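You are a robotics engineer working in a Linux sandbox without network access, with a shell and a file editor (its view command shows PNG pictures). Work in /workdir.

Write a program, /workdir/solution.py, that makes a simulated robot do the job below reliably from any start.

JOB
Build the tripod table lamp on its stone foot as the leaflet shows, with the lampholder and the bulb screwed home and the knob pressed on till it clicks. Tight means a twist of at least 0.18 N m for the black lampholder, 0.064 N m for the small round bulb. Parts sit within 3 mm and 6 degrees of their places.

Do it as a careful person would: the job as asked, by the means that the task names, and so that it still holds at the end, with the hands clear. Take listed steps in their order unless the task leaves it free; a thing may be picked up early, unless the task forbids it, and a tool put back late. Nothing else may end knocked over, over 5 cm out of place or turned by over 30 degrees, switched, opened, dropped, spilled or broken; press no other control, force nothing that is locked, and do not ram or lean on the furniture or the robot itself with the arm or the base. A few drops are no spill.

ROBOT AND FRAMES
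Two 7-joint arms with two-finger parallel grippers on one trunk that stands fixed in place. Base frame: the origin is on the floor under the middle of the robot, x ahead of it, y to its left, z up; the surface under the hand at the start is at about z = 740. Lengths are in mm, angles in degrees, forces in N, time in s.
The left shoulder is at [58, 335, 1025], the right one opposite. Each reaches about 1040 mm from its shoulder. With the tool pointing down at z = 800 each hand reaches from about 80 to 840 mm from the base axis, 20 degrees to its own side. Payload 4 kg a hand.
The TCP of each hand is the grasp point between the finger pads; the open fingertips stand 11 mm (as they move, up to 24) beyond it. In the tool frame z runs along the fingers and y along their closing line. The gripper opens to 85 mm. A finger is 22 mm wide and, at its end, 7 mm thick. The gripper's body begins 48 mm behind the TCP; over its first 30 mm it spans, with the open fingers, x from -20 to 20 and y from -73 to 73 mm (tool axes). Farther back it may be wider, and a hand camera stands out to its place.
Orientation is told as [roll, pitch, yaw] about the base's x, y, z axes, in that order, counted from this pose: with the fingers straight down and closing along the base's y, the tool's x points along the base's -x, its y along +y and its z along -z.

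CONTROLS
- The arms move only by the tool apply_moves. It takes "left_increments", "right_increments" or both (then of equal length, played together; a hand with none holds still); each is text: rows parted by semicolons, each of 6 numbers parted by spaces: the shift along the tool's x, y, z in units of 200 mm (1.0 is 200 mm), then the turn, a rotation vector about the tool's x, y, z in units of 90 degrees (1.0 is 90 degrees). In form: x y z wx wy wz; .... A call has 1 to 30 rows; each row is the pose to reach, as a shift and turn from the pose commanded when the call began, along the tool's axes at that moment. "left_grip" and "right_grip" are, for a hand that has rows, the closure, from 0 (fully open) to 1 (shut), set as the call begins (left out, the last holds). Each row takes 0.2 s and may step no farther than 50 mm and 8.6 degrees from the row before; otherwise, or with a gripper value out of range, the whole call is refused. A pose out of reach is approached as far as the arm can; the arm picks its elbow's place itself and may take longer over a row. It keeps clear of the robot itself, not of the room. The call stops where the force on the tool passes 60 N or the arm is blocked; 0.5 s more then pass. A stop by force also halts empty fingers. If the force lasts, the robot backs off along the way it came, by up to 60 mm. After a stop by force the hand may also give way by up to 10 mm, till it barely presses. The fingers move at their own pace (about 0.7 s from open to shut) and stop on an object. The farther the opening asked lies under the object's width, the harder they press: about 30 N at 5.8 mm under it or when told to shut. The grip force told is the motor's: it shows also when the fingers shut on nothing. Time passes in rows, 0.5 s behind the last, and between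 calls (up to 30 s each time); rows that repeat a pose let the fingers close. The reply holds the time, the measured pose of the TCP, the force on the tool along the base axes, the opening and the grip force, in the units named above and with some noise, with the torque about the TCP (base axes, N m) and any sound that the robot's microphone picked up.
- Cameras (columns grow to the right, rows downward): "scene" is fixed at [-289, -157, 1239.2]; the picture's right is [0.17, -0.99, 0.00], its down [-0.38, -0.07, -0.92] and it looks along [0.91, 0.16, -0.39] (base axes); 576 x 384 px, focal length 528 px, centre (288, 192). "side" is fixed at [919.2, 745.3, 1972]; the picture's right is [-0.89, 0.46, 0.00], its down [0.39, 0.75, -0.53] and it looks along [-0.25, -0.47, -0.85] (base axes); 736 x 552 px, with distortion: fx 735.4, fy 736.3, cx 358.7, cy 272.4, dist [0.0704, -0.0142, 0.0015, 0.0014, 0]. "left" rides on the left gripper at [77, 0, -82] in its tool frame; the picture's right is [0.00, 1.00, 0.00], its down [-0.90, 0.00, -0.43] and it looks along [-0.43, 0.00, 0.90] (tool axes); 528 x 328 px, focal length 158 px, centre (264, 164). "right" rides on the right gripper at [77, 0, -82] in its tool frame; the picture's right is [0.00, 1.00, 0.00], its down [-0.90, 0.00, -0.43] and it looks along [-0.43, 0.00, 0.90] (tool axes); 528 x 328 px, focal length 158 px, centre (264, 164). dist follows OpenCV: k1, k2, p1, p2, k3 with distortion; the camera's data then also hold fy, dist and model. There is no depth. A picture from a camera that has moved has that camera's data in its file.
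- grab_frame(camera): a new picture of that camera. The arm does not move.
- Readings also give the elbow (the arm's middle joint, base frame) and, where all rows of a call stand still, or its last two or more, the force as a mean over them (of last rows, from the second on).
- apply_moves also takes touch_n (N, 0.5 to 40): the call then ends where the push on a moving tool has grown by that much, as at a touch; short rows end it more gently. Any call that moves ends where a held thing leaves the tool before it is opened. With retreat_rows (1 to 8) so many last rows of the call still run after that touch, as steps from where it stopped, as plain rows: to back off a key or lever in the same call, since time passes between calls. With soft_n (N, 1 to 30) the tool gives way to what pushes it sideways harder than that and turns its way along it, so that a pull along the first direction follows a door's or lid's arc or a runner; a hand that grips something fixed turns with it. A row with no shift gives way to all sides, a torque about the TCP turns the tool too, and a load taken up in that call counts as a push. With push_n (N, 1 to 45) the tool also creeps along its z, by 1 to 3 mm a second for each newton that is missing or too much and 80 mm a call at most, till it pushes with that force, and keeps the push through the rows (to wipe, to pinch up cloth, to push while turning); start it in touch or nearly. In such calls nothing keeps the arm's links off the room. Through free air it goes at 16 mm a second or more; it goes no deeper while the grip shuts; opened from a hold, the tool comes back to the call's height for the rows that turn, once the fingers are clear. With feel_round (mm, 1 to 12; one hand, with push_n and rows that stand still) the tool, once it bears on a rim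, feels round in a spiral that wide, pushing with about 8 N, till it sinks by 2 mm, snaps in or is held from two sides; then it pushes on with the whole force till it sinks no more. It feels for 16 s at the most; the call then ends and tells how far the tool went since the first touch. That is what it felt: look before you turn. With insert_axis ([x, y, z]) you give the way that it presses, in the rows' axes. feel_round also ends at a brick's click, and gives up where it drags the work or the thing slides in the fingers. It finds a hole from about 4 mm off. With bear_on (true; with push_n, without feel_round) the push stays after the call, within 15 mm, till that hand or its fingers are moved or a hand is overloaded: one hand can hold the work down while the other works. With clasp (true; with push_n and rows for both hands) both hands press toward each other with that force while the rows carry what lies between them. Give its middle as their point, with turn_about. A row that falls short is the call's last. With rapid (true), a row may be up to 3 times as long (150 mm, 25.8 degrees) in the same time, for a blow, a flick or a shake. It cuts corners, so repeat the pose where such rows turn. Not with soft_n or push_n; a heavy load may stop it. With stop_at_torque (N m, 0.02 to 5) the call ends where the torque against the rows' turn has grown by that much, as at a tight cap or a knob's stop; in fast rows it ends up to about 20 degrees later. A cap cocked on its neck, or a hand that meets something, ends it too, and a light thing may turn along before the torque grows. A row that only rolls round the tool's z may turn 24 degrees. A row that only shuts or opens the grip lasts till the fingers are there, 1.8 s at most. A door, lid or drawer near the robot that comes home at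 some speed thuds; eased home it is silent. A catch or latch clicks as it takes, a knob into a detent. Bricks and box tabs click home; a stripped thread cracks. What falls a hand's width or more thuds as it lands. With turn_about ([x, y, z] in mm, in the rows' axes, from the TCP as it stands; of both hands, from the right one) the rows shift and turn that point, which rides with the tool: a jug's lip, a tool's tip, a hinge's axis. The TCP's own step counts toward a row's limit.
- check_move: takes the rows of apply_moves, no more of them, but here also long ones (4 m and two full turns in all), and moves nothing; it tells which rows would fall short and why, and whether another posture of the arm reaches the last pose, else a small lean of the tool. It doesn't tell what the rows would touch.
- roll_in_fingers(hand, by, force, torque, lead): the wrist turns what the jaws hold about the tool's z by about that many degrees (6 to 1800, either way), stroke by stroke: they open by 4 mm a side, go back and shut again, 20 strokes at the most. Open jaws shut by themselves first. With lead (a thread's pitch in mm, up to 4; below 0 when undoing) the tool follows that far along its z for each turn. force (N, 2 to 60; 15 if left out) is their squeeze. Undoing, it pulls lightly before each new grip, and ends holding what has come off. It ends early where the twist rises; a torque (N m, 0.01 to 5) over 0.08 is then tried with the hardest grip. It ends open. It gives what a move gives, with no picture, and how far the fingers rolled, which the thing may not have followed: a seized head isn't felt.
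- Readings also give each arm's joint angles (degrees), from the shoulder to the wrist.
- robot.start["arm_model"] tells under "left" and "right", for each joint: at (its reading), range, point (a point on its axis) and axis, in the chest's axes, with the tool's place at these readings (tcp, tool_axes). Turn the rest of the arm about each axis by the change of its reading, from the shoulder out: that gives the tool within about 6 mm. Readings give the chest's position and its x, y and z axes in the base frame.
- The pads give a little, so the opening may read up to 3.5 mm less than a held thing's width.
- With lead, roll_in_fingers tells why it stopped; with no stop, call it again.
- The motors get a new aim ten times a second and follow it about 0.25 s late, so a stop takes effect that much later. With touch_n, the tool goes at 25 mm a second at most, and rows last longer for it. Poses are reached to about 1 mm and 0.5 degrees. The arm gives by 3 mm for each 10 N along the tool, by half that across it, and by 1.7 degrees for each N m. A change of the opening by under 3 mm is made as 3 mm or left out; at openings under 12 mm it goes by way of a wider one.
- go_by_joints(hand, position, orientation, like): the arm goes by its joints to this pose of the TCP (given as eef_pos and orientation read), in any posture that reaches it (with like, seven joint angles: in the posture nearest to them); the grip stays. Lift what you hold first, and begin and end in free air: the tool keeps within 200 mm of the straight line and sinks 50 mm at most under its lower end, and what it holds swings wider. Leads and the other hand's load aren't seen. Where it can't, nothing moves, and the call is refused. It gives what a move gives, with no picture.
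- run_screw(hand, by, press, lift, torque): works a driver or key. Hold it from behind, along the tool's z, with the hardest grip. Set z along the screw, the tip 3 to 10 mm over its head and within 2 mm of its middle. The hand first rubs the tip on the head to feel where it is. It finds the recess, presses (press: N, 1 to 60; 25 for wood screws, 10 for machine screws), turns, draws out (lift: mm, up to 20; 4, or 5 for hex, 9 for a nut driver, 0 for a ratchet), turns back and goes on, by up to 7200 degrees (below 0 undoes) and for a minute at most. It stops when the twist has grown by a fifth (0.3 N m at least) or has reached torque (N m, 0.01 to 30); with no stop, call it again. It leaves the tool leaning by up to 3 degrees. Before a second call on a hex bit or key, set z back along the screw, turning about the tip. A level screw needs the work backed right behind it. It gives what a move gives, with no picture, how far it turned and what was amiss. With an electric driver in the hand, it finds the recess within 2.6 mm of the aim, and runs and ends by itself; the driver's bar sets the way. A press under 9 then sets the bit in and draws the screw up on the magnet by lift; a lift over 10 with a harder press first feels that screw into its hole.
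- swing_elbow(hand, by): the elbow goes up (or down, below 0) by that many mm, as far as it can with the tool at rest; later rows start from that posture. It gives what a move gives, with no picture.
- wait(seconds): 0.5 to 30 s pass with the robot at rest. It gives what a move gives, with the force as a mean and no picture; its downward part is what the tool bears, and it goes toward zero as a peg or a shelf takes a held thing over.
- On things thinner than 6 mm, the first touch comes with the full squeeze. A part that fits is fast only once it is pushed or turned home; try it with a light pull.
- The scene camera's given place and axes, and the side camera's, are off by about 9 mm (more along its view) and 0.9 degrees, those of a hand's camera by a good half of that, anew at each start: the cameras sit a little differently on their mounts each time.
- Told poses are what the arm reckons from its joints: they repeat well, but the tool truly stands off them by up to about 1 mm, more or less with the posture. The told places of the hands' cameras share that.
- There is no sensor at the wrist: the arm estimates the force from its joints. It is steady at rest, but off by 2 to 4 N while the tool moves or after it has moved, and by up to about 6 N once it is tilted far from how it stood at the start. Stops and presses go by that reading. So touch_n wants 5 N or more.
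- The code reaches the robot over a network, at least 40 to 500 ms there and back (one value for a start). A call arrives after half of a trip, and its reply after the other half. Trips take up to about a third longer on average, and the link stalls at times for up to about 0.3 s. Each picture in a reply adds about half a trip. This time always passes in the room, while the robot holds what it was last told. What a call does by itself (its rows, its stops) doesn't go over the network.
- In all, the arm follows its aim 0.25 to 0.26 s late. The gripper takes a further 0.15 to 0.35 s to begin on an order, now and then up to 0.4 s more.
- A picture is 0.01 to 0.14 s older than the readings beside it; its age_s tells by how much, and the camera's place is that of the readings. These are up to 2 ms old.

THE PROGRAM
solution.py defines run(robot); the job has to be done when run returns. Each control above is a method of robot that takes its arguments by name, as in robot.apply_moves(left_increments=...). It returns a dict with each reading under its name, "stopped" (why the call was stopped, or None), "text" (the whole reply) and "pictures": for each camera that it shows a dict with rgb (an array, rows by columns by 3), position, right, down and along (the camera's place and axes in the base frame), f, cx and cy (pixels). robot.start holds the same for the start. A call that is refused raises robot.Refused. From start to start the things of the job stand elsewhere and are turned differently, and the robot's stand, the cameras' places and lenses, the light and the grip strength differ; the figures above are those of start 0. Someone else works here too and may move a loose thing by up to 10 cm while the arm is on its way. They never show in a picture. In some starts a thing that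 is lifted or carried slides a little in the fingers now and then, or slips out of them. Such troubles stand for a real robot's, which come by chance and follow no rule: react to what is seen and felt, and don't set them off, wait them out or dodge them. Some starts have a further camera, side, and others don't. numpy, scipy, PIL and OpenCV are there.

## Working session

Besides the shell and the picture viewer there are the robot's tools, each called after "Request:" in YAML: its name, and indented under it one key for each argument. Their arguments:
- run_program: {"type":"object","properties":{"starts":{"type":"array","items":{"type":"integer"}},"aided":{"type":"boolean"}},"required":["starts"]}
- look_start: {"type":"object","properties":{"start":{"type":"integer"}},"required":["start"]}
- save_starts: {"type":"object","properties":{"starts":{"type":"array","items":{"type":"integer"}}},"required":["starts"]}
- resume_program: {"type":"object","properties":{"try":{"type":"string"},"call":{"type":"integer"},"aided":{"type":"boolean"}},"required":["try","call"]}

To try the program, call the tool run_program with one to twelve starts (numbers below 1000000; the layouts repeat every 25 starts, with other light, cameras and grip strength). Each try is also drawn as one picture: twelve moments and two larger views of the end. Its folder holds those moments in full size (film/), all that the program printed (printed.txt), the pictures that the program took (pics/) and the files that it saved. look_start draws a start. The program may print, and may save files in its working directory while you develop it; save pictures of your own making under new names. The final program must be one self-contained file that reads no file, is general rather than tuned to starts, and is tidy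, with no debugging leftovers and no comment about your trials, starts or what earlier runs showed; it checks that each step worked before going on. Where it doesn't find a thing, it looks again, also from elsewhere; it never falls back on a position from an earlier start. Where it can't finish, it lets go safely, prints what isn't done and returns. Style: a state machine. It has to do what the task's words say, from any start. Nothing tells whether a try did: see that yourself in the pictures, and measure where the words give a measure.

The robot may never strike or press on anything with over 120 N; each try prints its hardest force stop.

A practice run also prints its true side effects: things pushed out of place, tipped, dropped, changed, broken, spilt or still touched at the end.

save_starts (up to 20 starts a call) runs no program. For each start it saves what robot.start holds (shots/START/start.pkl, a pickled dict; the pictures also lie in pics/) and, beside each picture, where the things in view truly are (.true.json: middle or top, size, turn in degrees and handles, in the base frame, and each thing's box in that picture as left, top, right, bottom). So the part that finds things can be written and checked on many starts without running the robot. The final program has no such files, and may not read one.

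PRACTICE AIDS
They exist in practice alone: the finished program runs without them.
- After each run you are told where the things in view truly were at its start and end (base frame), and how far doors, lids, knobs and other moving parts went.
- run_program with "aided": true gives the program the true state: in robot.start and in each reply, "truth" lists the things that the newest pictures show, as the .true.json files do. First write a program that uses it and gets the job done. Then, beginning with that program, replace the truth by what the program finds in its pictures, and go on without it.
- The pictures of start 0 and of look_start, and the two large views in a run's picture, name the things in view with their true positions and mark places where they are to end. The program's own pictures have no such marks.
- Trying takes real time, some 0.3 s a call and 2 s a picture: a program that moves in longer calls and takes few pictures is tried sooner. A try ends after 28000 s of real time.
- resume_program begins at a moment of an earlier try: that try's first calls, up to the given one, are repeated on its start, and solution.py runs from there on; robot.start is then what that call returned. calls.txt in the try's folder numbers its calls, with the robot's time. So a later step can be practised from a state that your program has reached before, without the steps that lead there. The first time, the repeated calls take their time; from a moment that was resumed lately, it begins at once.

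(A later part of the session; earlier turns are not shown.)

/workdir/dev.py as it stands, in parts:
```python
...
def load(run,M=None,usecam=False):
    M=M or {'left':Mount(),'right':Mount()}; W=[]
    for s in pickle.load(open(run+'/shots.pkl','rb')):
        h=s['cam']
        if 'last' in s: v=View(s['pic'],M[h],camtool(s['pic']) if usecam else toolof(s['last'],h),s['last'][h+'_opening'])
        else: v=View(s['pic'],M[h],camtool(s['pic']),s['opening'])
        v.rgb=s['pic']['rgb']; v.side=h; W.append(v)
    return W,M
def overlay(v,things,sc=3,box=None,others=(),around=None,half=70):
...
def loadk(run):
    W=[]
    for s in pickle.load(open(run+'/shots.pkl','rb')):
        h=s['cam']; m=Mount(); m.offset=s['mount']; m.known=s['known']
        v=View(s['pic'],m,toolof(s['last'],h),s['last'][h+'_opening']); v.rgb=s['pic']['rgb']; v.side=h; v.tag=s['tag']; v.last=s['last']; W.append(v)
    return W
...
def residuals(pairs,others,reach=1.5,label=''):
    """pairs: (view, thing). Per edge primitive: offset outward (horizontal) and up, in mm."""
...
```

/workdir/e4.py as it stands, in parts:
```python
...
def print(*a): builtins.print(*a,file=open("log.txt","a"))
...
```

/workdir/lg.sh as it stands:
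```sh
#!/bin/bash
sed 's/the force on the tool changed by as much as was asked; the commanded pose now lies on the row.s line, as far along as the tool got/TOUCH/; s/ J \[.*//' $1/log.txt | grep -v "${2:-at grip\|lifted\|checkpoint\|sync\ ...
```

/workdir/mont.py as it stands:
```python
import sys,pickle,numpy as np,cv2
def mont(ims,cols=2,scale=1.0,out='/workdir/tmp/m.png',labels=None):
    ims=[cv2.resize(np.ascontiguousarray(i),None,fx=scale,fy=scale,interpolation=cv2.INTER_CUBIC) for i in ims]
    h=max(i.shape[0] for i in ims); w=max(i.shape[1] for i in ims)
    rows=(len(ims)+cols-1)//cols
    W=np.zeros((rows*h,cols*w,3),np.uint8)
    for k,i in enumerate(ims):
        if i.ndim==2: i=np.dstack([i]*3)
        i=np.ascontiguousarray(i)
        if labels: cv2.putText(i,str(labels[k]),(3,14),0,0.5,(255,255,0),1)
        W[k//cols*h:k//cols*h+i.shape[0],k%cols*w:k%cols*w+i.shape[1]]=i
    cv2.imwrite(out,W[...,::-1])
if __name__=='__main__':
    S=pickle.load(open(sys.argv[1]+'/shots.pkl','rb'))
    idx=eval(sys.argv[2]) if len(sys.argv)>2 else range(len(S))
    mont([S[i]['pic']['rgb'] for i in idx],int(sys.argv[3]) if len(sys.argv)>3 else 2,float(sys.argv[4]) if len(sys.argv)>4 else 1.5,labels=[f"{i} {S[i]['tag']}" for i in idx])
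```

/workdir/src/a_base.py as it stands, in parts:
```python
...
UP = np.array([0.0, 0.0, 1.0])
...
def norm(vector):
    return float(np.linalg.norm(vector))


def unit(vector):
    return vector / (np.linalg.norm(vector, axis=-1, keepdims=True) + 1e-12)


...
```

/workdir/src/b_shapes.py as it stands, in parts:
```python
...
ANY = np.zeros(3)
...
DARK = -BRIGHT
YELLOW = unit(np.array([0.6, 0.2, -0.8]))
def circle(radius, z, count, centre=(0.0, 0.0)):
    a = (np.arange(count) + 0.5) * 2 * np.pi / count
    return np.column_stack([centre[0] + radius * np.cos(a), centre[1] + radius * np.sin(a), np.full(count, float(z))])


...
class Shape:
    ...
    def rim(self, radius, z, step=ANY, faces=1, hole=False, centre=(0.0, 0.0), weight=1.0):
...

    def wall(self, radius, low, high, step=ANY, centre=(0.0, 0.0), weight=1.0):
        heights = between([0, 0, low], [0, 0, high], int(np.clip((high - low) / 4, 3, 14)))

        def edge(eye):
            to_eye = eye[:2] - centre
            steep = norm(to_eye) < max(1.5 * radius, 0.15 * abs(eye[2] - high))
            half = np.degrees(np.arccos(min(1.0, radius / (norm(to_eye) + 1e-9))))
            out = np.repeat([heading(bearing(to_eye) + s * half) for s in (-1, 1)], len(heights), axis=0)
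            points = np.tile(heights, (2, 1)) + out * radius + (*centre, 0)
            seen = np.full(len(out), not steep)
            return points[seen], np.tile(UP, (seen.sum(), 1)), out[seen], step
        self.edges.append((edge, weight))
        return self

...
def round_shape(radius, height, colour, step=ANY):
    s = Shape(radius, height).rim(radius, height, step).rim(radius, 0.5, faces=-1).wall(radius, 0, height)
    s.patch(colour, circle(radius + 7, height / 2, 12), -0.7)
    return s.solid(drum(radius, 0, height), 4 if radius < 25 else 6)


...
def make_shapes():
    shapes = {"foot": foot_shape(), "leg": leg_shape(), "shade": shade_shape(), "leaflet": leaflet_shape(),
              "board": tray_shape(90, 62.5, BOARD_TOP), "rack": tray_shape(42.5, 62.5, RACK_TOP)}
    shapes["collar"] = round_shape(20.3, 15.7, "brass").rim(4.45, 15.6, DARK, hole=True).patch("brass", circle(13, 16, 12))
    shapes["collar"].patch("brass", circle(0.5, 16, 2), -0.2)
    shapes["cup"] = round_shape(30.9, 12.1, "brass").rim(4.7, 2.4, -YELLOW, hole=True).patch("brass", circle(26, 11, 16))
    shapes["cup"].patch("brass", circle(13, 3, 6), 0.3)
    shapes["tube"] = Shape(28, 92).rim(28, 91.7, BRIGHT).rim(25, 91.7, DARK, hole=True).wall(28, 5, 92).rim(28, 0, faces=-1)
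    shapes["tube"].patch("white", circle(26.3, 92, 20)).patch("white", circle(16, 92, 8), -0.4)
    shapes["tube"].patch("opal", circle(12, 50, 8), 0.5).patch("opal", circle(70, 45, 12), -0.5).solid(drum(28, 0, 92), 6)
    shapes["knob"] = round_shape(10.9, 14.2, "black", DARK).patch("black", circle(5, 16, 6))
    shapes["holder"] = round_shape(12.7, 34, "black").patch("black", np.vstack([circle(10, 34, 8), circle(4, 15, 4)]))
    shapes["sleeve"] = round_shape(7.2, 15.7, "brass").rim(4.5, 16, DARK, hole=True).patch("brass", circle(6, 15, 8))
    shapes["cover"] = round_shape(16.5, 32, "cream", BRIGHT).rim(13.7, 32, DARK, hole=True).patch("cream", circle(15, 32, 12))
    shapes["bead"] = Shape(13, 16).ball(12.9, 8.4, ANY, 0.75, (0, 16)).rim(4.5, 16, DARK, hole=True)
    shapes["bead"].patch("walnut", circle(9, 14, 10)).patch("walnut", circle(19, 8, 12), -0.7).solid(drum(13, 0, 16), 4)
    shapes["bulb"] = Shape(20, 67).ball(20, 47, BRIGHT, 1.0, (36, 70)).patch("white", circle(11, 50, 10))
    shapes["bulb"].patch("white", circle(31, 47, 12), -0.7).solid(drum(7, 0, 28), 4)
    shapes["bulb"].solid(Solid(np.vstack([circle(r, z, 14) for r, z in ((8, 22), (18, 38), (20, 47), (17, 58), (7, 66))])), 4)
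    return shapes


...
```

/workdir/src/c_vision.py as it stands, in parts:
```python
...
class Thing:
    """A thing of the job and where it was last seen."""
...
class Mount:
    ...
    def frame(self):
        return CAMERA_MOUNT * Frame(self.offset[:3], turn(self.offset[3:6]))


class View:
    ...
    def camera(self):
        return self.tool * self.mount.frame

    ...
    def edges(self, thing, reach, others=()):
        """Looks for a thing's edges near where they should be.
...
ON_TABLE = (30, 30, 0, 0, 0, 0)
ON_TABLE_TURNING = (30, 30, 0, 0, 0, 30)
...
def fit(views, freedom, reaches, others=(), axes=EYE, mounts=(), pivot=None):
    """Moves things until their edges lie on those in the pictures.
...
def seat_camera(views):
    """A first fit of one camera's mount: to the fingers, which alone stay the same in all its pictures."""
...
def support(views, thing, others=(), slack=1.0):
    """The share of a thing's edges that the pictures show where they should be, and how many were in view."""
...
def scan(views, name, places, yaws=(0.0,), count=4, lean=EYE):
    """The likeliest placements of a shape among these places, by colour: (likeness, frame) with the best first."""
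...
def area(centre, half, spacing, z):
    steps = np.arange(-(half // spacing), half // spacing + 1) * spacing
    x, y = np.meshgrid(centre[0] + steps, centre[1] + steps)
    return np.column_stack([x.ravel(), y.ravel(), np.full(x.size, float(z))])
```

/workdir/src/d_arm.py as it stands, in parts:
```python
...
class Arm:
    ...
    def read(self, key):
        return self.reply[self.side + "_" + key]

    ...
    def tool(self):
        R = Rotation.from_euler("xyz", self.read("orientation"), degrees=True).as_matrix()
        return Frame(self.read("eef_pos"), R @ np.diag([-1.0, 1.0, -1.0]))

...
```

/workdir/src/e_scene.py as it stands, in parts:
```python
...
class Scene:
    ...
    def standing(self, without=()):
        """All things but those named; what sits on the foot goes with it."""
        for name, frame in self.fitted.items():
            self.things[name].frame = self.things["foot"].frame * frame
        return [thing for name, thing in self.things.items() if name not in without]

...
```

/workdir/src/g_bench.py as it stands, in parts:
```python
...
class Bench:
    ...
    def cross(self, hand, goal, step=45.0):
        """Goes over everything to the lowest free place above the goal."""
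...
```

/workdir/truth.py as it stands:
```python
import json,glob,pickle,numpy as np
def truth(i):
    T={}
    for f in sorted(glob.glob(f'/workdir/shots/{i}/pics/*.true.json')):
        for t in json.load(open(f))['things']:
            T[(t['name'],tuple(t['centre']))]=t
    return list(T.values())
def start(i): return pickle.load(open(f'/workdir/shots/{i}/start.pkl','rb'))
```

```bash
cd /workdir; ./lg.sh runs/019_start9 'at grip\|sync\|lifted\|checkp' 300 | sed 's/the twist at the wrist rose to the torque asked for/TWIST/g'
```

```text
[18|0] {'by': -12, 'force': 30, 'torque': 0.13} ['fingers rolled: -1.0', 'strokes: 2', 'stopped: TWIST'] az -43.0 op 37.30
[42|0] {'by': -12, 'force': 30, 'torque': 0.16} ['fingers rolled: -12.0', 'strokes: 2'] az -31.5 op 36.00
[63|0] {'by': 90, 'force': 30, 'torque': 0.3, 'lead': 1.25} ['fingers rolled: 8.0', 'strokes: 2', 'stopped: TWIST'] az -57.6 op 36.00
[79|0] {'by': -12, 'force': 30, 'torque': 0.16} ['fingers rolled: 0.0', 'strokes: 2', 'stopped: TWIST'] az -56.4 op 36.00
[88|0] {'by': -12, 'force': 30, 'torque': 0.19} ['fingers rolled: -12.0', 'strokes: 1'] az -44.7 op 36.00
[105|0] {'by': 90, 'force': 30, 'torque': 0.3, 'lead': 1.25} ['fingers rolled: 2.0', 'strokes: 2', 'stopped: TWIST'] az -62.4 op 36.00
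[107|0] ======== plan cover right [-4.44  0.   40.43] 0.00 25.00 240.00 18.92
[114|2] cover seen [ 396.99 -104.7   757.37] [ 0.32 -0.22 -0.25] [0. 0. 0.] (1.0, 93)
[119|4] shut right p [ 398.2 -108.9  798.1] d [-0.08  0.04  0.3 ] F [0.3 0.1 0.3] op 32.80 g 37.80 stop None []
[122|5] held [-0.34 -0.01 -0.08] [-0.01 -0.42  0.  ] (0.9330602049827575, 40)
[131|7] held [-0.3  -0.06 -0.23] [-0.01 -0.62 -0.  ] (0.8291379871368407, 40)
[131|7] foot [ 640.28 -139.77  738.66] [-0.96  1.49 -0.13] -0.61 (0.8651516939464369, 76)
[135|7] try (0, 0) lasterr [ 0.84 -0.12  0.11] bias [0.74 0.42 0.23] at [ 0.26  0.25 -7.01] dF [-0.6  2.4 -1. ] False
[141|8] down 160.7 dF [ 0.8 -2.6  1.7] off [  0.47   0.09 160.69] right p [ 636.7 -140.9  940.1] d [-0.17 -0.19  0.  ] F [ 0.3 -0.9  1.6] op 32.80 g 37.60 stop stopped in row 17 (right hand): TOUCH []
[145|9] open right p [ 636.9 -140.8  940.1] d [ 0.03 -0.09  0.  ] F [ 0.5 -0.7  1.2] op 48.80 g 0.20 stop None []
[148|11] ======== plan bulb right [ 0.    0.   58.14] 0.00 0.00 165.00 18.31
[153|13] bulb seen [ 315.2  -192.48  746.18] [0.13 0.19 0.29] [0. 0. 0.] (1.0, 64)
[157|15] shut right p [ 314.8 -193.1  805.2] d [-0.4  -0.62  0.88] F [ 0.4 -1.5  1.7] op 38.30 g 37.20 stop None []
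[159|16] held [-0.1  -0.02  0.23] [-0.01  0.08 -0.  ] (0.889939044605602, 22)
[165|18] held [-0.02  0.02  0.14] [ 0.01  0.01 -0.  ] (0.7929658568989146, 22)
[165|18] foot [ 641.67 -140.84  738.71] [ 1.39 -1.07  0.04] 0.21 (0.9371125946044921, 50)
[173|19] down 186.2 dF [ 0.5  0.  -0.6] off [ -0.75   0.3  186.17] right p [ 640.2 -140.6  983.9] d [-0.38 -0.11  0.  ] F [ 0.2 -0.3  0.8] op 38.30 g 37.00 stop stopped in row 19 (right hand): TOUCH []
[242|20] {'by': 1500, 'force': 20, 'torque': 0.1, 'lead': 2.8} ['fingers rolled: 890.0', 'strokes: 6'] az -151.9 op 56.90
[243|21] bulb vision z 180.2 (0.6797712051868439, 32)
[249|21] {'by': -12, 'force': 30, 'torque': 0.05} ['fingers rolled: -12.0', 'strokes: 1'] az -139.7 op 56.90
[275|21] {'by': 180, 'force': 20, 'torque': 0.079, 'lead': 2.8} ['fingers rolled: 180.0', 'strokes: 3'] az -139.8 op 57.20
[281|21] {'by': -12, 'force': 30, 'torque': 0.05} ['fingers rolled: -12.0', 'strokes: 1'] az -127.7 op 57.20
[303|21] {'by': 90, 'force': 20, 'torque': 0.1, 'lead': 2.8} ['fingers rolled: 11.0', 'strokes: 2', 'stopped: TWIST'] az -153.8 op 56.90
[324|21] {'by': 90, 'force': 20, 'torque': 0.13, 'lead': 2.8} ['fingers rolled: 2.0', 'strokes: 2', 'stopped: TWIST'] az -104.5 op 57.60
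[340|21] {'by': 90, 'force': 20, 'torque': 0.16, 'lead': 2.8} ['fingers rolled: 2.0', 'strokes: 2', 'stopped: TWIST'] az -114.0 op 57.60
[355|21] {'by': 90, 'force': 20, 'torque': 0.2, 'lead': 2.8} ['fingers rolled: 2.0', 'strokes: 2', 'stopped: TWIST'] az -122.0 op 57.20
[356|21] open right p [ 641.6 -139.7  981. ] d [ 0.  -0.1  0. ] F [-0.7  0.5  0.4] op 57.20 g 0.00 stop None []
[359|23] ======== plan tube right [-1.11  0.   88.29] 0.00 25.00 -60.00 18.52
[366|25] tube seen [772.63  68.26 739.61] [-0.65 -1.03  0.14] [0. 0. 0.] (0.9880952380952381, 168)
[370|27] shut right p [771.9  67.9 828. ] d [0.3  0.06 0.1 ] F [ 0.5 -2.   1. ] op 55.60 g 37.70 stop None []
[372|28] held [-0.67 -0.03 -0.41] [-0.03 -0.76  0.  ] (0.7770132877952174, 76)
[380|30] held [-0.55 -0.16 -0.65] [-0.05 -0.74  0.  ] (0.7245905527315643, 76)
[380|30] foot [ 640.6  -139.16  738.72] [-1.07  1.68  0.01] -2.19 (0.8429405909318191, 26)
[392|31] down 170.8 dF [0.7 1.6 0.2] off [  0.55   0.29 170.8 ] right p [ 640.3 -139.4  997.9] d [-0.32 -0.23  0.  ] F [1.  0.3 0.7] op 55.60 g 37.50 stop stopped in row 13 (right hand): TOUCH []
[397|32] open right p [ 640.4 -139.4  997.9] d [-0.22 -0.23  0.  ] F [1.2 0.3 0.1] op 78.50 g 0.00 stop None []
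[399|34] ======== plan shade right [  2.4   -0.   104.07] 180.00 25.00 240.00 -118.67
[403|36] shade seen [ 469.57 -282.85  740.38] [-0.17  0.37 -0.26] [0. 0. 0.] (0.9936708860759493, 316)
[407|38] shut right p [ 467.9 -280.8  844.1] d [-0.26  0.1  -0.35] F [1.9 0.6 1.4] op 61.90 g 37.70 stop None []
[409|39] held [ 0.96 -0.09  0.62] [-0.07  0.86  0.  ] (0.8983050847457628, 118)
[415|41] held [ 0.32 -0.08  0.32] [-0.08  0.23  0.  ] (0.9222063872773769, 118)
[415|41] foot [ 640.6  -139.16  738.72] [0. 0. 0.] 0.00 (0.0, 0)
[420|41] down 190.1 dF [-1.2  0.6 -0.9] off [  0.59   0.87 190.07] right p [ 640.1 -140.9 1032.5] d [-0.14  0.67 -0.13] F [-0.3  0.5  0.4] op 61.90 g 37.80 stop None []
[425|41] Traceback (most recent call last):
  File "solution.py", line 1305, in run
    try: job(B,h)
         ~~~^^^^^
  File "solution.py", line 1365, in job
                                   ~~~~^^^^^^^^
  File "solution.py", line 1272, in step
    put(B,h,name,path)
    ~~~^^^^^^^^^^^^^^^
  File "solution.py", line 1334, in put
    else: hover({'tube':243,'shade':175}[name]) if name=='tube' else (hover(254),down(B,h,190,7,4),hover(170))
                                                                                                   ~~~~~^^^^^
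  File "solution.py", line 1325, in hover
    B.move(h,h.pose_for(at(top+z)).shifted(bias),step=3); bias+=at(top+z).p-carried(h).p
    ~~~~~~^^^^^^^^^^^^^^^^^^^^^^^^^^^^^^^^^^^^^^^^^^^^^^
  File "solution.py", line 1066, in move
    raise Trouble("the %s hand was stopped: %s" % (hand.side, stopped))
<run_path>.Trouble: the right hand was stopped: fell short
```

```bash
cd /workdir; cat > h1.py <<'EOF'
from dev import *
W=loadk('runs/016_start9'); W2=loadk('runs/017_start9')
for name,V,p in(('cup',W[79:82],(650,247,740)),('collar',W[46:49],(813,-47.4,740)),('tube',W2[41:44],(773,69,740)),('bead',W[57:60],(350,-61,758)),('sleeve',W[68:71],(309,-105,758)),('holder',W2[0:3],(356,-148,758)),('cover',W2[16:19],(397,-104.5,758)),('knob',W[6:9],(268,-149,758)),('bulb',W2[27:30],(315,-192,746))):
    t=Thing(name,standing(*p)); fit(V,{t:(5,5,0,0,0,0)},(3,2,1.5,1.5)); print(name,t.frame.p,support(V,t))
    residuals([(v,t) for v in V],[],2,name)
ims=[]
t=Thing('cup',standing(650,246.6,740))
for i in (79,81): ims.append(overlay(W[i],[t],6,around=t.frame.p,half=65))
t=Thing('collar',standing(813,-47.6,740))
ims.append(overlay(W[48],[t],6,around=t.frame.p,half=65))
t=Thing('tube',standing(772.8,68.4,740))
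ims.append(overlay(W2[43],[t],6,around=t.frame.p+UP*80,half=65))
mont(ims,2)
EOF
python3 h1.py
```

```text
cup [649.9  247.01 740.  ] (0.8852459016393442, 183)
cup  0 n= 147 w=1.00 at r=30.9 z=12.1  d_out=-0.11 d_z=0.04 +-[0.06 0.26] mad=0.38
cup  3 n=  36 w=0.99 at r=4.7 z=2.4  d_out=0.18 d_z=-1.06 +-[0.05 0.37] mad=0.11
collar [812.73 -47.95 740.  ] (0.984375, 128)
collar  0 n=  92 w=0.98 at r=20.3 z=15.7  d_out=-0.23 d_z=0.64 +-[0.05 0.26] mad=0.23
collar  3 n=  36 w=1.00 at r=4.4 z=15.6  d_out=0.32 d_z=-1.38 +-[0.05 0.35] mad=0.25
tube [772.89  68.3  740.  ] (0.9603174603174603, 252)
tube  0 n= 132 w=1.00 at r=28.0 z=91.7  d_out=-0.17 d_z=0.21 +-[0.04 0.13] mad=0.19
tube  1 n= 120 w=1.00 at r=25.0 z=91.7  d_out=0.11 d_z=-0.32 +-[0.05 0.14] mad=0.25
bead [349.89 -60.74 758.  ] (0.8851721330122514, 132)
bead  0 n=  96 w=0.74 at r=12.7 z=9.1  d_out=-0.13 d_z=-0.01 +-[0.05 0.19] mad=0.17
bead  1 n=  36 w=1.00 at r=4.5 z=16.0  d_out=0.11 d_z=-0.38 +-[0.04 0.18] mad=0.12
sleeve [ 309.32 -104.81  758.  ] (0.9283843549815092, 88)
sleeve  0 n=  30 w=1.00 at r=7.2 z=15.7  d_out=0.02 d_z=-0.55 +-[0.06 0.26] mad=0.25
sleeve  1 n=  10 w=0.66 at r=7.2 z=0.5  d_out=-0.18 d_z=-0.44 +-[0.24 1.06] mad=0.19
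sleeve  2 n=  12 w=0.93 at r=7.2 z=7.9  d_out=-0.35 d_z=0.00 +-[0.1  1.34] mad=0.28
sleeve  3 n=  36 w=1.00 at r=4.5 z=16.0  d_out=0.12 d_z=-0.32 +-[0.05 0.19] mad=0.22
holder [ 355.97 -148.49  758.  ] (0.9711538461538461, 104)
holder  0 n=  56 w=0.95 at r=12.7 z=34.0  d_out=0.07 d_z=-0.46 +-[0.04 0.09] mad=0.18
holder  1 n=  16 w=1.00 at r=12.7 z=0.5  d_out=-0.34 d_z=-0.48 +-[0.2  0.58] mad=0.12
holder  2 n=  32 w=0.98 at r=12.7 z=17.0  d_out=-0.25 d_z=0.00 +-[0.05 1.34] mad=0.24
cover [ 396.81 -104.6   758.  ] (0.9928057553956835, 139)
cover  0 n=  67 w=1.00 at r=16.5 z=32.0  d_out=-0.10 d_z=-0.47 +-[0.06 0.28] mad=0.18
cover  1 n=   9 w=1.00 at r=16.5 z=0.5  d_out=-0.08 d_z=0.02 +-[0.13 1.33] mad=0.12
cover  3 n=  63 w=1.00 at r=13.7 z=32.0  d_out=0.09 d_z=-0.26 +-[0.04 0.26] mad=0.22
knob [ 268.07 -148.59  758.  ] (0.9581320219773513, 65)
knob  0 n=  41 w=0.95 at r=10.9 z=14.2  d_out=0.06 d_z=-0.14 +-[0.06 0.25] mad=0.12
knob  1 n=  12 w=0.99 at r=10.9 z=0.5  d_out=-0.09 d_z=-0.42 +-[0.2  0.95] mad=0.10
knob  2 n=  12 w=1.00 at r=10.9 z=7.1  d_out=-0.15 d_z=-0.00 +-[0.08 1.34] mad=0.19
bulb [ 315.23 -192.61  746.  ] (0.9387741510073343, 96)
bulb  0 n=  96 w=0.94 at r=18.7 z=49.6  d_out=0.00 d_z=0.21 +-[0.03 0.07] mad=0.16
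```

View /workdir/tmp/m.png

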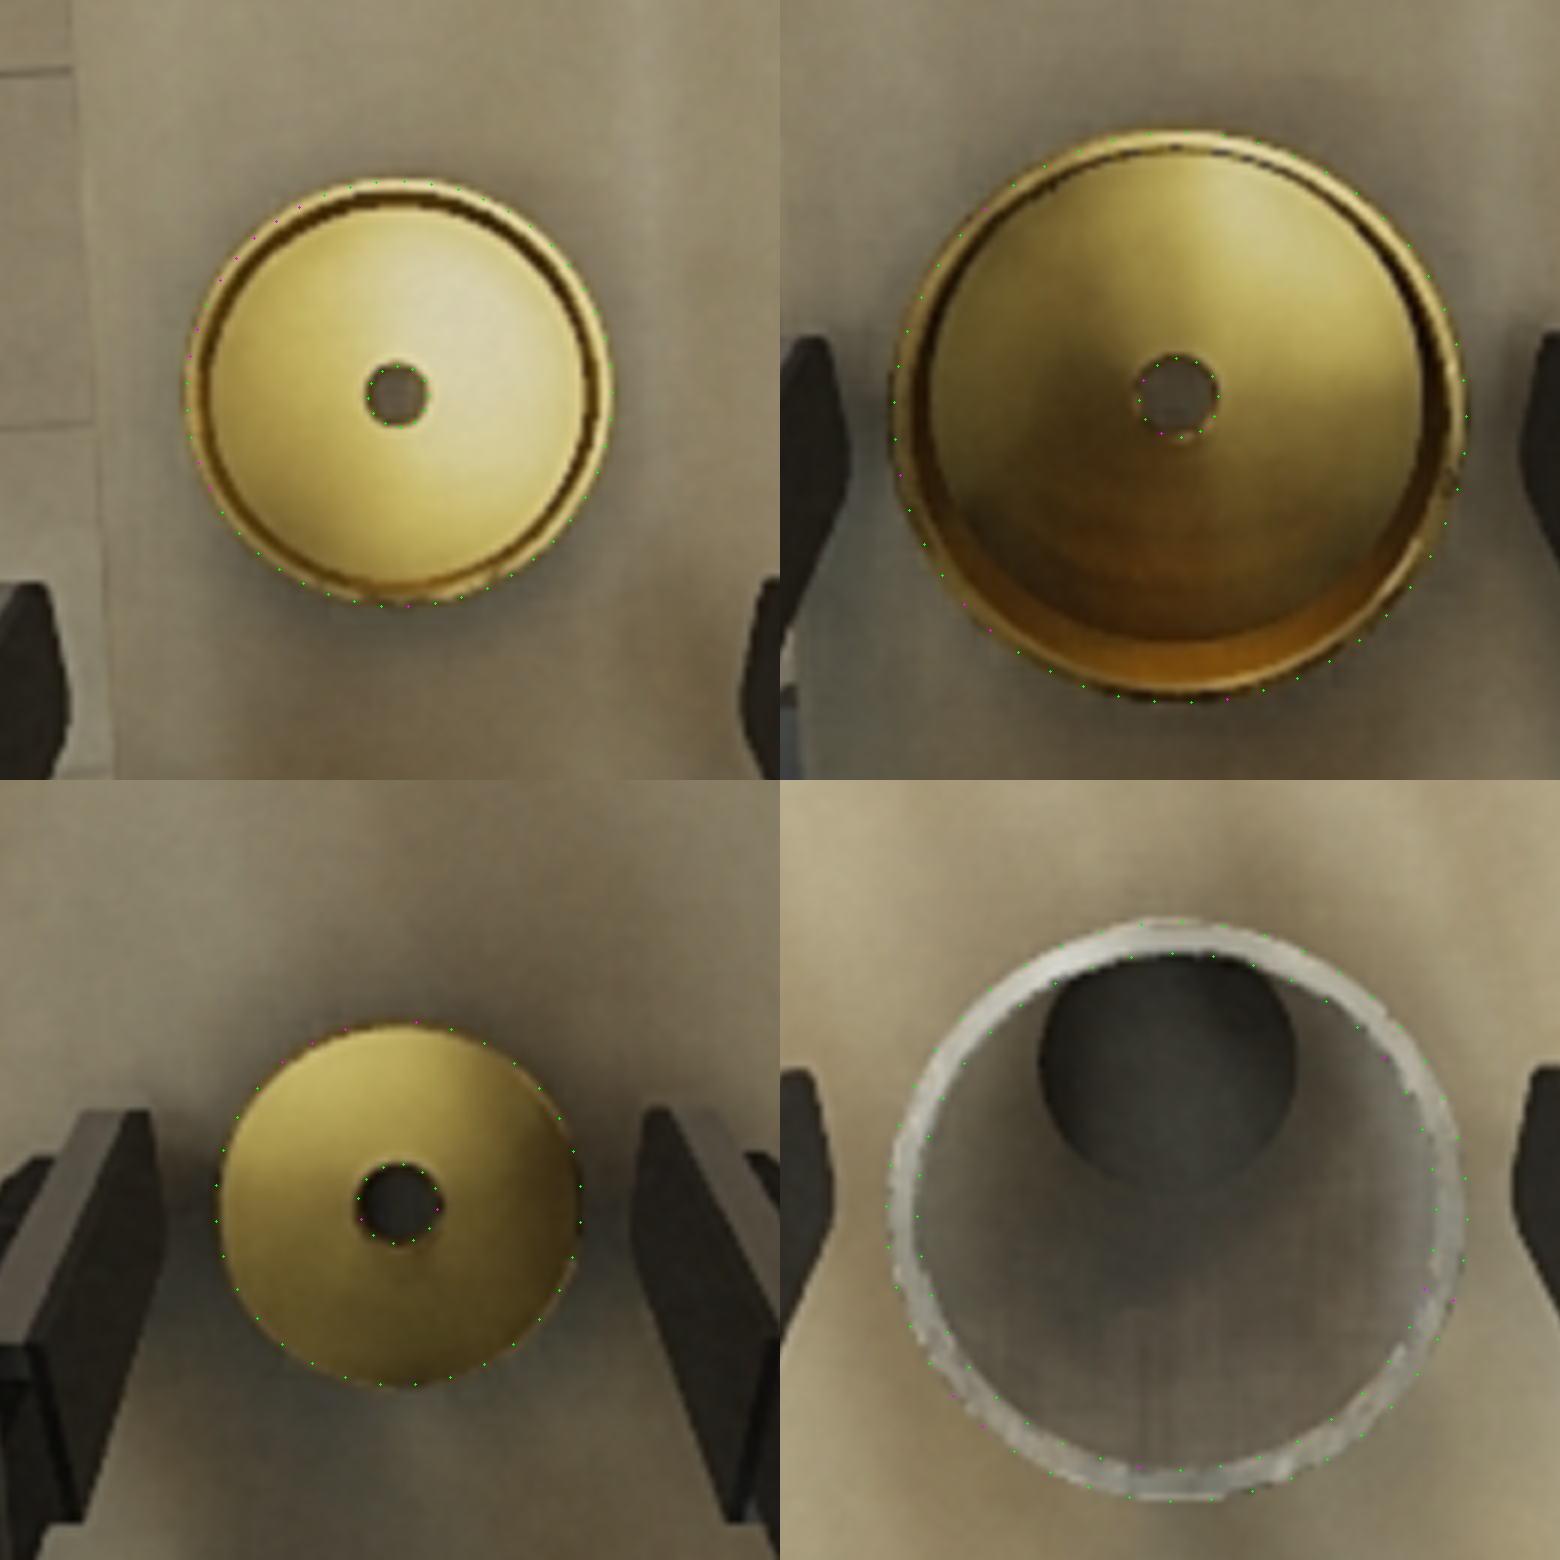

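```bash
cd /workdir; cat e4.py; cat > h2.py <<'EOF'
from dev import *
W,M=load(sys.argv[1])
for i,v in enumerate(W): print(i,v.side,v.tool.p,v.camera.p,v.camera.R[:,2])
mont([v.rgb for v in W[:12]],3,1.2,labels=range(12))
EOF
python3 h2.py runs/008_start17
```

```text
import pickle,time,builtins
def print(*a): builtins.print(*a,file=open("log.txt","a"))
def run(robot):
    t0=time.time()
    A={s:Arm(robot,s) for s in('left','right')}
    shots=[]
    def snap(a,tag):
        r=robot.grab_frame(camera=a.side)
        shots.append(dict(tag=tag,cam=a.side,pic=r['pictures'][a.side],opening=a.opening,joints=a.read('joint angles')))
        print(a.side,tag,a.read('joint angles'),a.read('elbow'),np.round(a.tool.p-a.aim.p,1),a.reply['t'],round(time.time()-t0))
    def at(a,b,r,z,tw,tilt): return Pose(np.r_[(a.shoulder+heading(b*a.outward)*r)[:2],z],(b+tw)*a.outward,tilt)
    def park(a): return at(a,50,340,1100,0,0)
    for a in A.values():
        print(a.side,a.aim.azimuth,a.read('joint angles'))
    a=A['right']; print(a.follow([a.aim.at_height(1090),park(a)])); print(a.read('joint angles'))
    for s in('left','right'):
        a=A[s]
        if s=='left': a.follow([a.aim.at_height(1090)])
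        for k in [(-30,480,1070,-100,0),(-25,600,1070,0,25),(25,500,1070,-40,20),(30,380,1070,100,0)] if s=='left' else [(10,450,1070,70,10),(-20,560,1070,0,25),(-50,480,1070,-70,10)]:
            p=at(a,*k)
            print(a.can_follow([p]),a.follow([p,p])); snap(a,str(k))
        print(a.follow([park(a)]),a.read('joint angles'))
    print(robot.check_move(right_increments='0.1 0 0 0 0 0'))
    pickle.dump(shots,open('shots.pkl','wb'))
0 left [ 477.56   94.4  1069.91] [ 428.1   35.5 1151.5] [ 0.28  0.33 -0.9 ]
1 left [ 605.82   80.84 1070.24] [ 637.9   65.7 1176.6] [-0.01  0.   -1.  ]
2 left [ 514.62  546.18 1069.72] [ 557.7  534.7 1172.6] [-0.09  0.02 -1.  ]
3 left [ 390.32  524.38 1070.17] [ 340.8  583.3 1151.7] [ 0.28 -0.33 -0.9 ]
4 right [ 502.72 -413.29 1069.49] [ 513.8 -474.3 1162.9] [-0.05  0.27 -0.96]
5 right [ 586.13 -144.55 1069.83] [ 619.8 -132.5 1176.1] [-0.01 -0.   -1.  ]
6 right [ 368.16   31.29 1069.7 ] [ 337.4   84.8 1163.3] [ 0.13 -0.23 -0.96]
```

View /workdir/tmp/m.png

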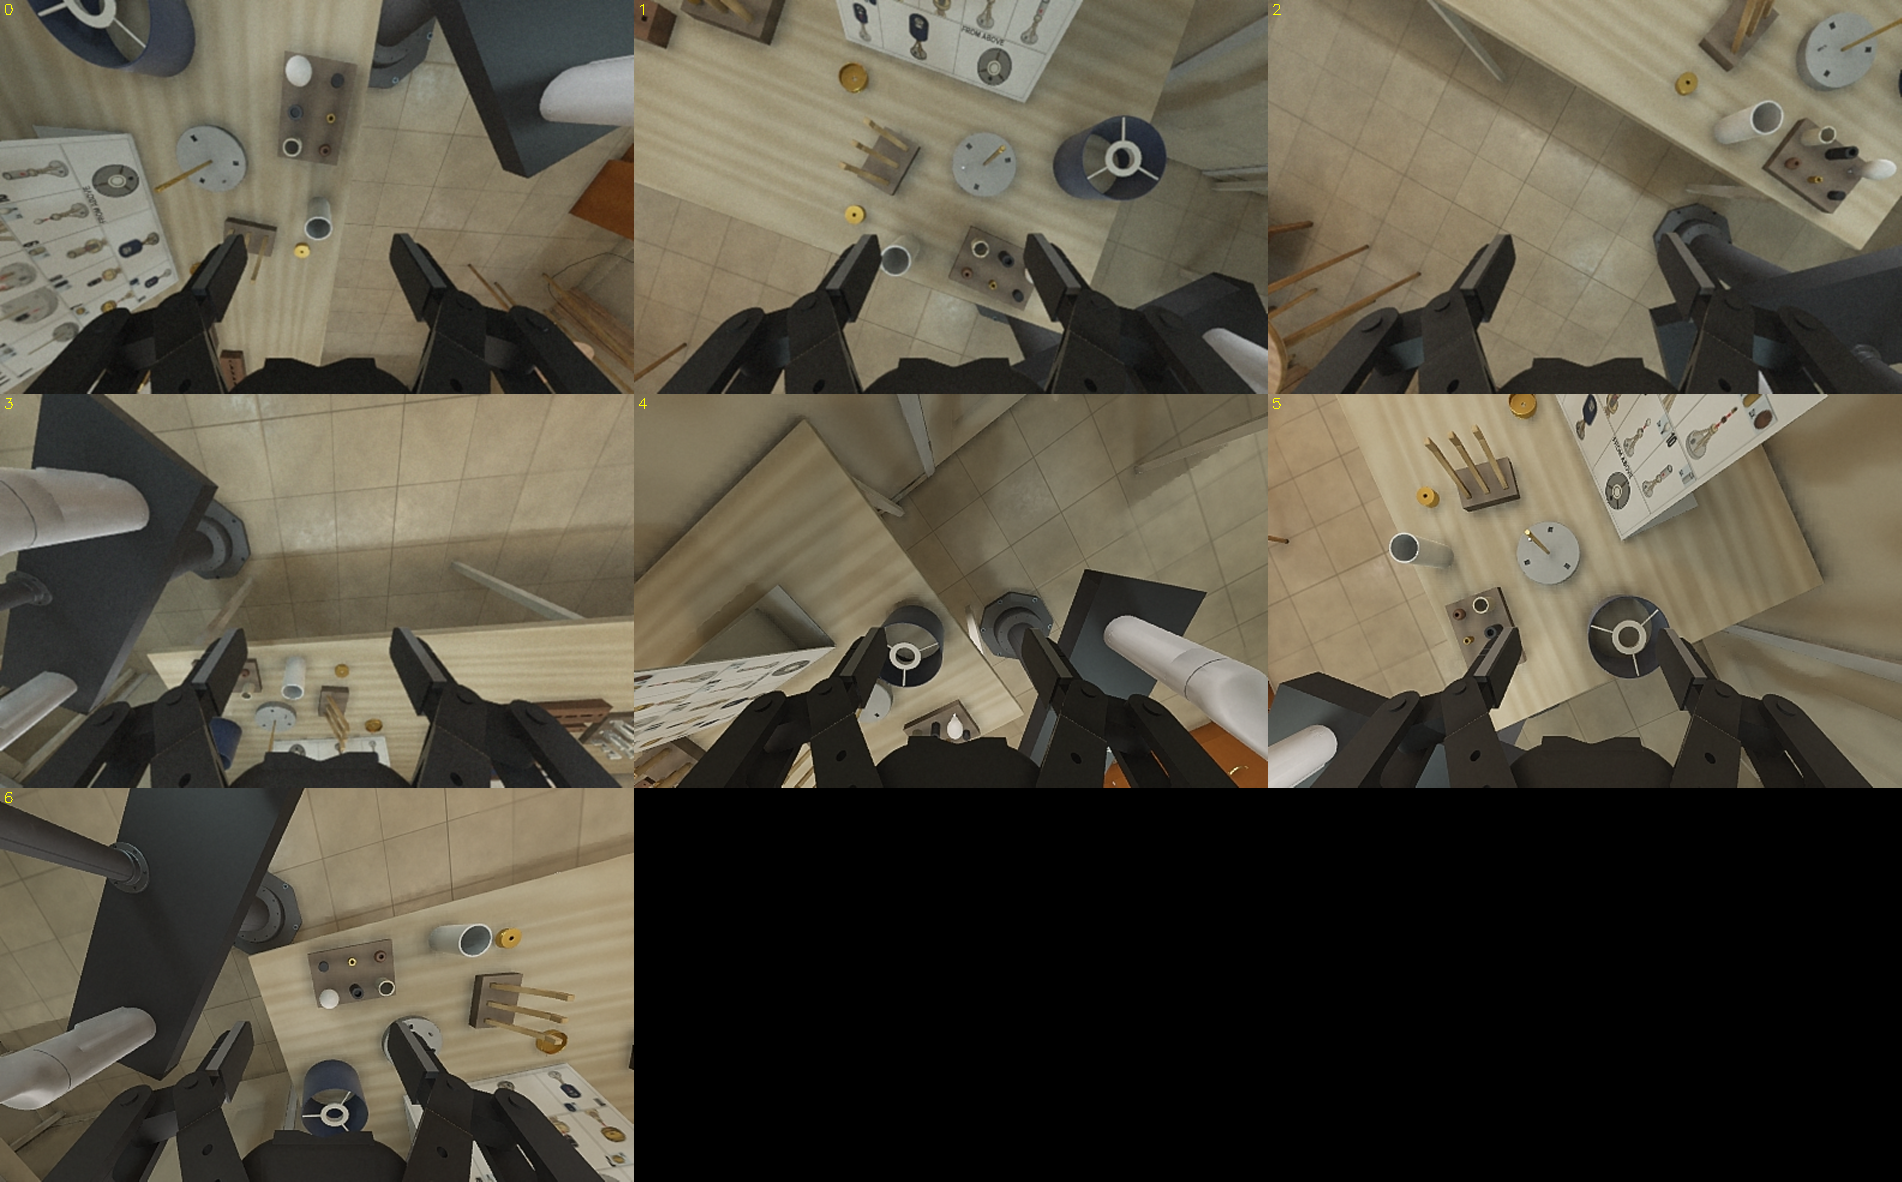

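```bash
cd /workdir; python3 - <<'EOF'
s=open('src/b_shapes.py').read()
s=s.replace('''    def wall(self, radius, low, high''','''    def bore(self, radius, low, high):
        """The lower end of a bore, as far as it shows through the upper."""
        points = circle(radius, low, 40)
        radial = unit(points - UP * low)

        def edge(eye):
            through = points + (eye - points) * (high - low) / max(eye[2] - low, 1)
            seen = (np.hypot(through[:, 0], through[:, 1]) < radius - 1) & (eye[2] > high)
            return points[seen], np.cross(UP, radial[seen]), radial[seen], ANY
        self.edges.append((edge, 1.0))
        return self

    def wall(self, radius, low, high''')
s=s.replace('''.rim(4.45, 15.6, DARK, hole=True)''','''.rim(4.6, 15.2, DARK, hole=True, weight=3)''')
s=s.replace('''round_shape(20.3, 15.7, "brass")''','''round_shape(20.2, 15.8, "brass")''')
s=s.replace('''.rim(4.7, 2.4, -YELLOW, hole=True)''','''.rim(4.8, 1.8, -YELLOW, hole=True, weight=4)''')
s=s.replace('''.wall(28, 5, 92).rim(28, 0, faces=-1)''','''.wall(28, 5, 92).rim(28, 0, faces=-1)
    shapes["tube"].bore(25, 0, 92)''')
open('src/b_shapes.py','w').write(s)
EOF
cat > h3.py <<'EOF'
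from dev import *
KEY={'foot':'foot','rack':'rack','board':'board','collar':'collar','cup':'cup','tube':'tube','shade':'shade'}
def tr(i):
    d={}
    for t in truth(i%25):
        k=next((k for k in KEY if k in t['name']),None)
        if k: d[k]=(np.array(t['centre'][:2]),t['yaw'])
    return d
if __name__=='__main__':
  for run in sorted(glob.glob('runs/008_*')):
    i=int(run.split('start')[1]); W,M=load(run); T=tr(i)
    for h in M: seat_camera([v for v in W if v.side==h])
    print(run,[M[h].offset[:3] for h in M])
    for name in('foot','shade','tube','cup','collar','board','rack','leaflet'):
        t0=time.time()
        c=(500,0) if name=='foot' else T['foot'][0]
        sp={'collar':5,'cup':5,'tube':4,'shade':6,'foot':8,'board':10,'rack':8,'leaflet':10}[name]
        yaws={'board':np.arange(0,180,12),'rack':np.arange(0,180,15),'leaflet':np.arange(0,360,5)}.get(name,(0,))
        F=scan(W,name,area(c,750 if name=='foot' else 480,sp,740),yaws,3)
        out=[]
        for s,f in F:
            t=Thing(name,f); fit(W,{t:ON_TABLE_TURNING if name in('board','rack','leaflet') else ON_TABLE},(4,3,2))
            out.append('%.2f e%.0f sup %.2f/%d'%(s,norm(t.frame.p[:2]-T[name][0]) if name in T else -1,*support(W,t,slack=1.5)))
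        print('  ',name,' | '.join(out),'%.1fs'%(time.time()-t0), (F[0][1].p,F[0][1].yaw) if name=='leaflet' else '')
EOF
python3 h3.py
```

```text
runs/008_start14 [array([3.8 , 3.21, 3.15]), array([ -0.25,  -3.07, -12.18])]
   foot 0.82 e4 sup 0.52/403 | 0.27 e480 sup 0.18/300 | 0.24 e34 sup 0.27/427 0.4s 
   shade 0.59 e3 sup 0.58/1026 | 0.27 e418 sup 0.06/421 | 0.25 e456 sup 0.31/461 0.4s 
   tube 0.81 e3 sup 0.79/258 | 0.60 e478 sup 0.57/771 | 0.58 e215 sup 0.41/337 0.4s 
   cup 0.72 e1 sup 0.86/231 | 0.40 e252 sup 0.37/251 | 0.39 e258 sup 0.33/265 0.3s 
   collar 0.70 e3 sup 0.78/183 | 0.45 e250 sup 0.51/173 | 0.39 e152 sup 0.53/189 0.2s 
   board 0.30 e838 sup 0.74/54 | 0.26 e349 sup 0.50/136 | 0.25 e266 sup 0.46/136 1.6s 
   rack 0.52 e552 sup 0.55/72 | 0.49 e2 sup 0.83/141 | 0.27 e555 sup 0.33/68 1.4s 
   leaflet 0.81 e-1 sup 0.70/133 | 0.41 e-1 sup 0.50/81 | 0.41 e-1 sup 0.37/52 8.2s (array([662., 552., 740.]), 165.0)
runs/008_start15 [array([-0.87,  0.66,  3.8 ]), array([2.22, 0.01, 3.99])]
   foot 0.87 e1 sup 0.72/460 | 0.30 e244 sup 0.38/402 | 0.29 e809 sup 0.11/264 0.3s 
   shade 0.70 e1 sup 0.69/684 | 0.23 e277 sup 0.38/874 | 0.21 e49 sup 0.33/511 0.4s 
   tube 0.84 e2 sup 0.82/692 | 0.59 e277 sup 0.37/565 | 0.54 e159 sup 0.31/435 0.4s 
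   cup 0.82 e2 sup 0.81/496 | 0.44 e282 sup 0.43/262 | 0.41 e264 sup 0.49/279 0.3s 
   collar 0.71 e2 sup 0.96/187 | 0.44 e3 sup 0.96/187 | 0.37 e282 sup 0.53/369 0.3s 
   board 0.32 e349 sup 0.63/267 | 0.29 e499 sup 0.24/91 | 0.26 e816 sup 0.60/32 1.8s 
   rack 0.56 e2 sup 0.88/273 | 0.31 e505 sup 0.62/33 | 0.28 e483 sup 0.86/35 1.5s 
   leaflet 0.88 e-1 sup 0.74/99 | 0.48 e-1 sup 0.43/82 | 0.39 e-1 sup 0.37/104 8.7s (array([ 860., -126.,  740.]), 130.0)
runs/008_start17 [array([-0.83,  1.03,  5.45]), array([-1.9 , -0.04, -1.8 ])]
   foot 0.83 e1 sup 0.71/634 | 0.30 e374 sup 0.44/383 | 0.30 e224 sup 0.45/537 0.4s 
   shade 0.74 e2 sup 0.65/618 | 0.25 e463 sup 0.26/418 | 0.21 e372 sup 0.26/527 0.4s 
   tube 0.89 e2 sup 0.93/750 | 0.60 e443 sup 0.44/526 | 0.54 e239 sup 0.25/525 0.4s 
   cup 0.75 e3 sup 0.90/290 | 0.46 e10 sup 0.58/296 | 0.44 e293 sup 0.43/501 0.3s 
   collar 0.71 e2 sup 0.95/367 | 0.41 e281 sup 0.46/231 | 0.38 e298 sup 0.66/202 0.2s 
   board 0.40 e2 sup 0.97/204 | 0.28 e75 sup 0.31/234 | 0.25 e553 sup 0.25/105 1.5s 
   rack 0.52 e319 sup 0.62/226 | 0.45 e368 sup 0.57/194 | 0.39 e2 sup 0.95/234 1.4s 
   leaflet 0.87 e-1 sup 0.85/89 | 0.44 e-1 sup 0.58/63 | 0.36 e-1 sup 0.40/79 8.7s (array([905., -14., 740.]), 135.0)
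runs/008_start21 [array([-0.19,  1.36, -1.05]), array([ 0.47,  2.48, -0.67])]
   foot 0.61 e1 sup 0.67/634 | 0.26 e389 sup 0.18/253 | 0.24 e752 sup 0.18/395 0.3s 
   shade 0.68 e2 sup 0.65/893 | 0.29 e498 sup 0.33/347 | 0.21 e486 sup 0.30/402 0.4s 
   tube 0.87 e2 sup 0.91/278 | 0.64 e493 sup 0.51/648 | 0.50 e298 sup 0.39/697 0.4s 
   cup 0.63 e2 sup 0.95/227 | 0.44 e281 sup 0.37/251 | 0.44 e281 sup 0.42/270 0.3s 
   collar 0.72 e2 sup 0.75/183 | 0.42 e282 sup 0.49/166 | 0.37 e15 sup 0.63/192 0.2s 
   board 0.26 e339 sup 0.60/146 | 0.25 e430 sup 0.61/144 | 0.23 e381 sup 0.36/110 1.5s 
   rack 0.48 e1 sup 0.94/153 | 0.27 e49 sup 0.68/129 | 0.24 e46 sup 0.35/134 1.2s 
   leaflet 0.81 e-1 sup 0.89/122 | 0.47 e-1 sup 0.52/96 | 0.47 e-1 sup 0.34/54 7.3s (array([574., 490., 740.]), -175.00000000000003)
runs/008_start24 [array([4.39, 1.26, 2.94]), array([-5.2 ,  0.74, -8.2 ])]
   foot 0.77 e2 sup 0.67/543 | 0.33 e816 sup 0.19/309 | 0.29 e43 sup 0.18/532 0.3s 
   shade 0.67 e2 sup 0.73/488 | 0.39 e504 sup 0.20/276 | 0.25 e642 sup 0.36/518 0.3s 
   tube 0.84 e2 sup 0.91/423 | 0.61 e652 sup 0.48/389 | 0.55 e387 sup 0.21/446 0.3s 
   cup 0.80 e0 sup 0.88/310 | 0.38 e14 sup 0.48/335 | 0.38 e212 sup 0.42/556 0.3s 
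   collar 0.78 e1 sup 0.87/405 | 0.35 e212 sup 0.40/215 | 0.34 e1 sup 0.86/405 0.2s 
   board 0.35 e1 sup 0.89/210 | 0.29 e458 sup 0.31/60 | 0.25 e497 sup 0.21/58 1.3s 
   rack 0.46 e2 sup 0.88/231 | 0.34 e248 sup 0.78/240 | 0.32 e659 sup 0.27/78 1.2s 
   leaflet 0.81 e-1 sup 0.81/99 | 0.47 e-1 sup 0.48/88 | 0.41 e-1 sup 0.45/99 7.3s (array([ 842., -155.,  740.]), 135.0)
```

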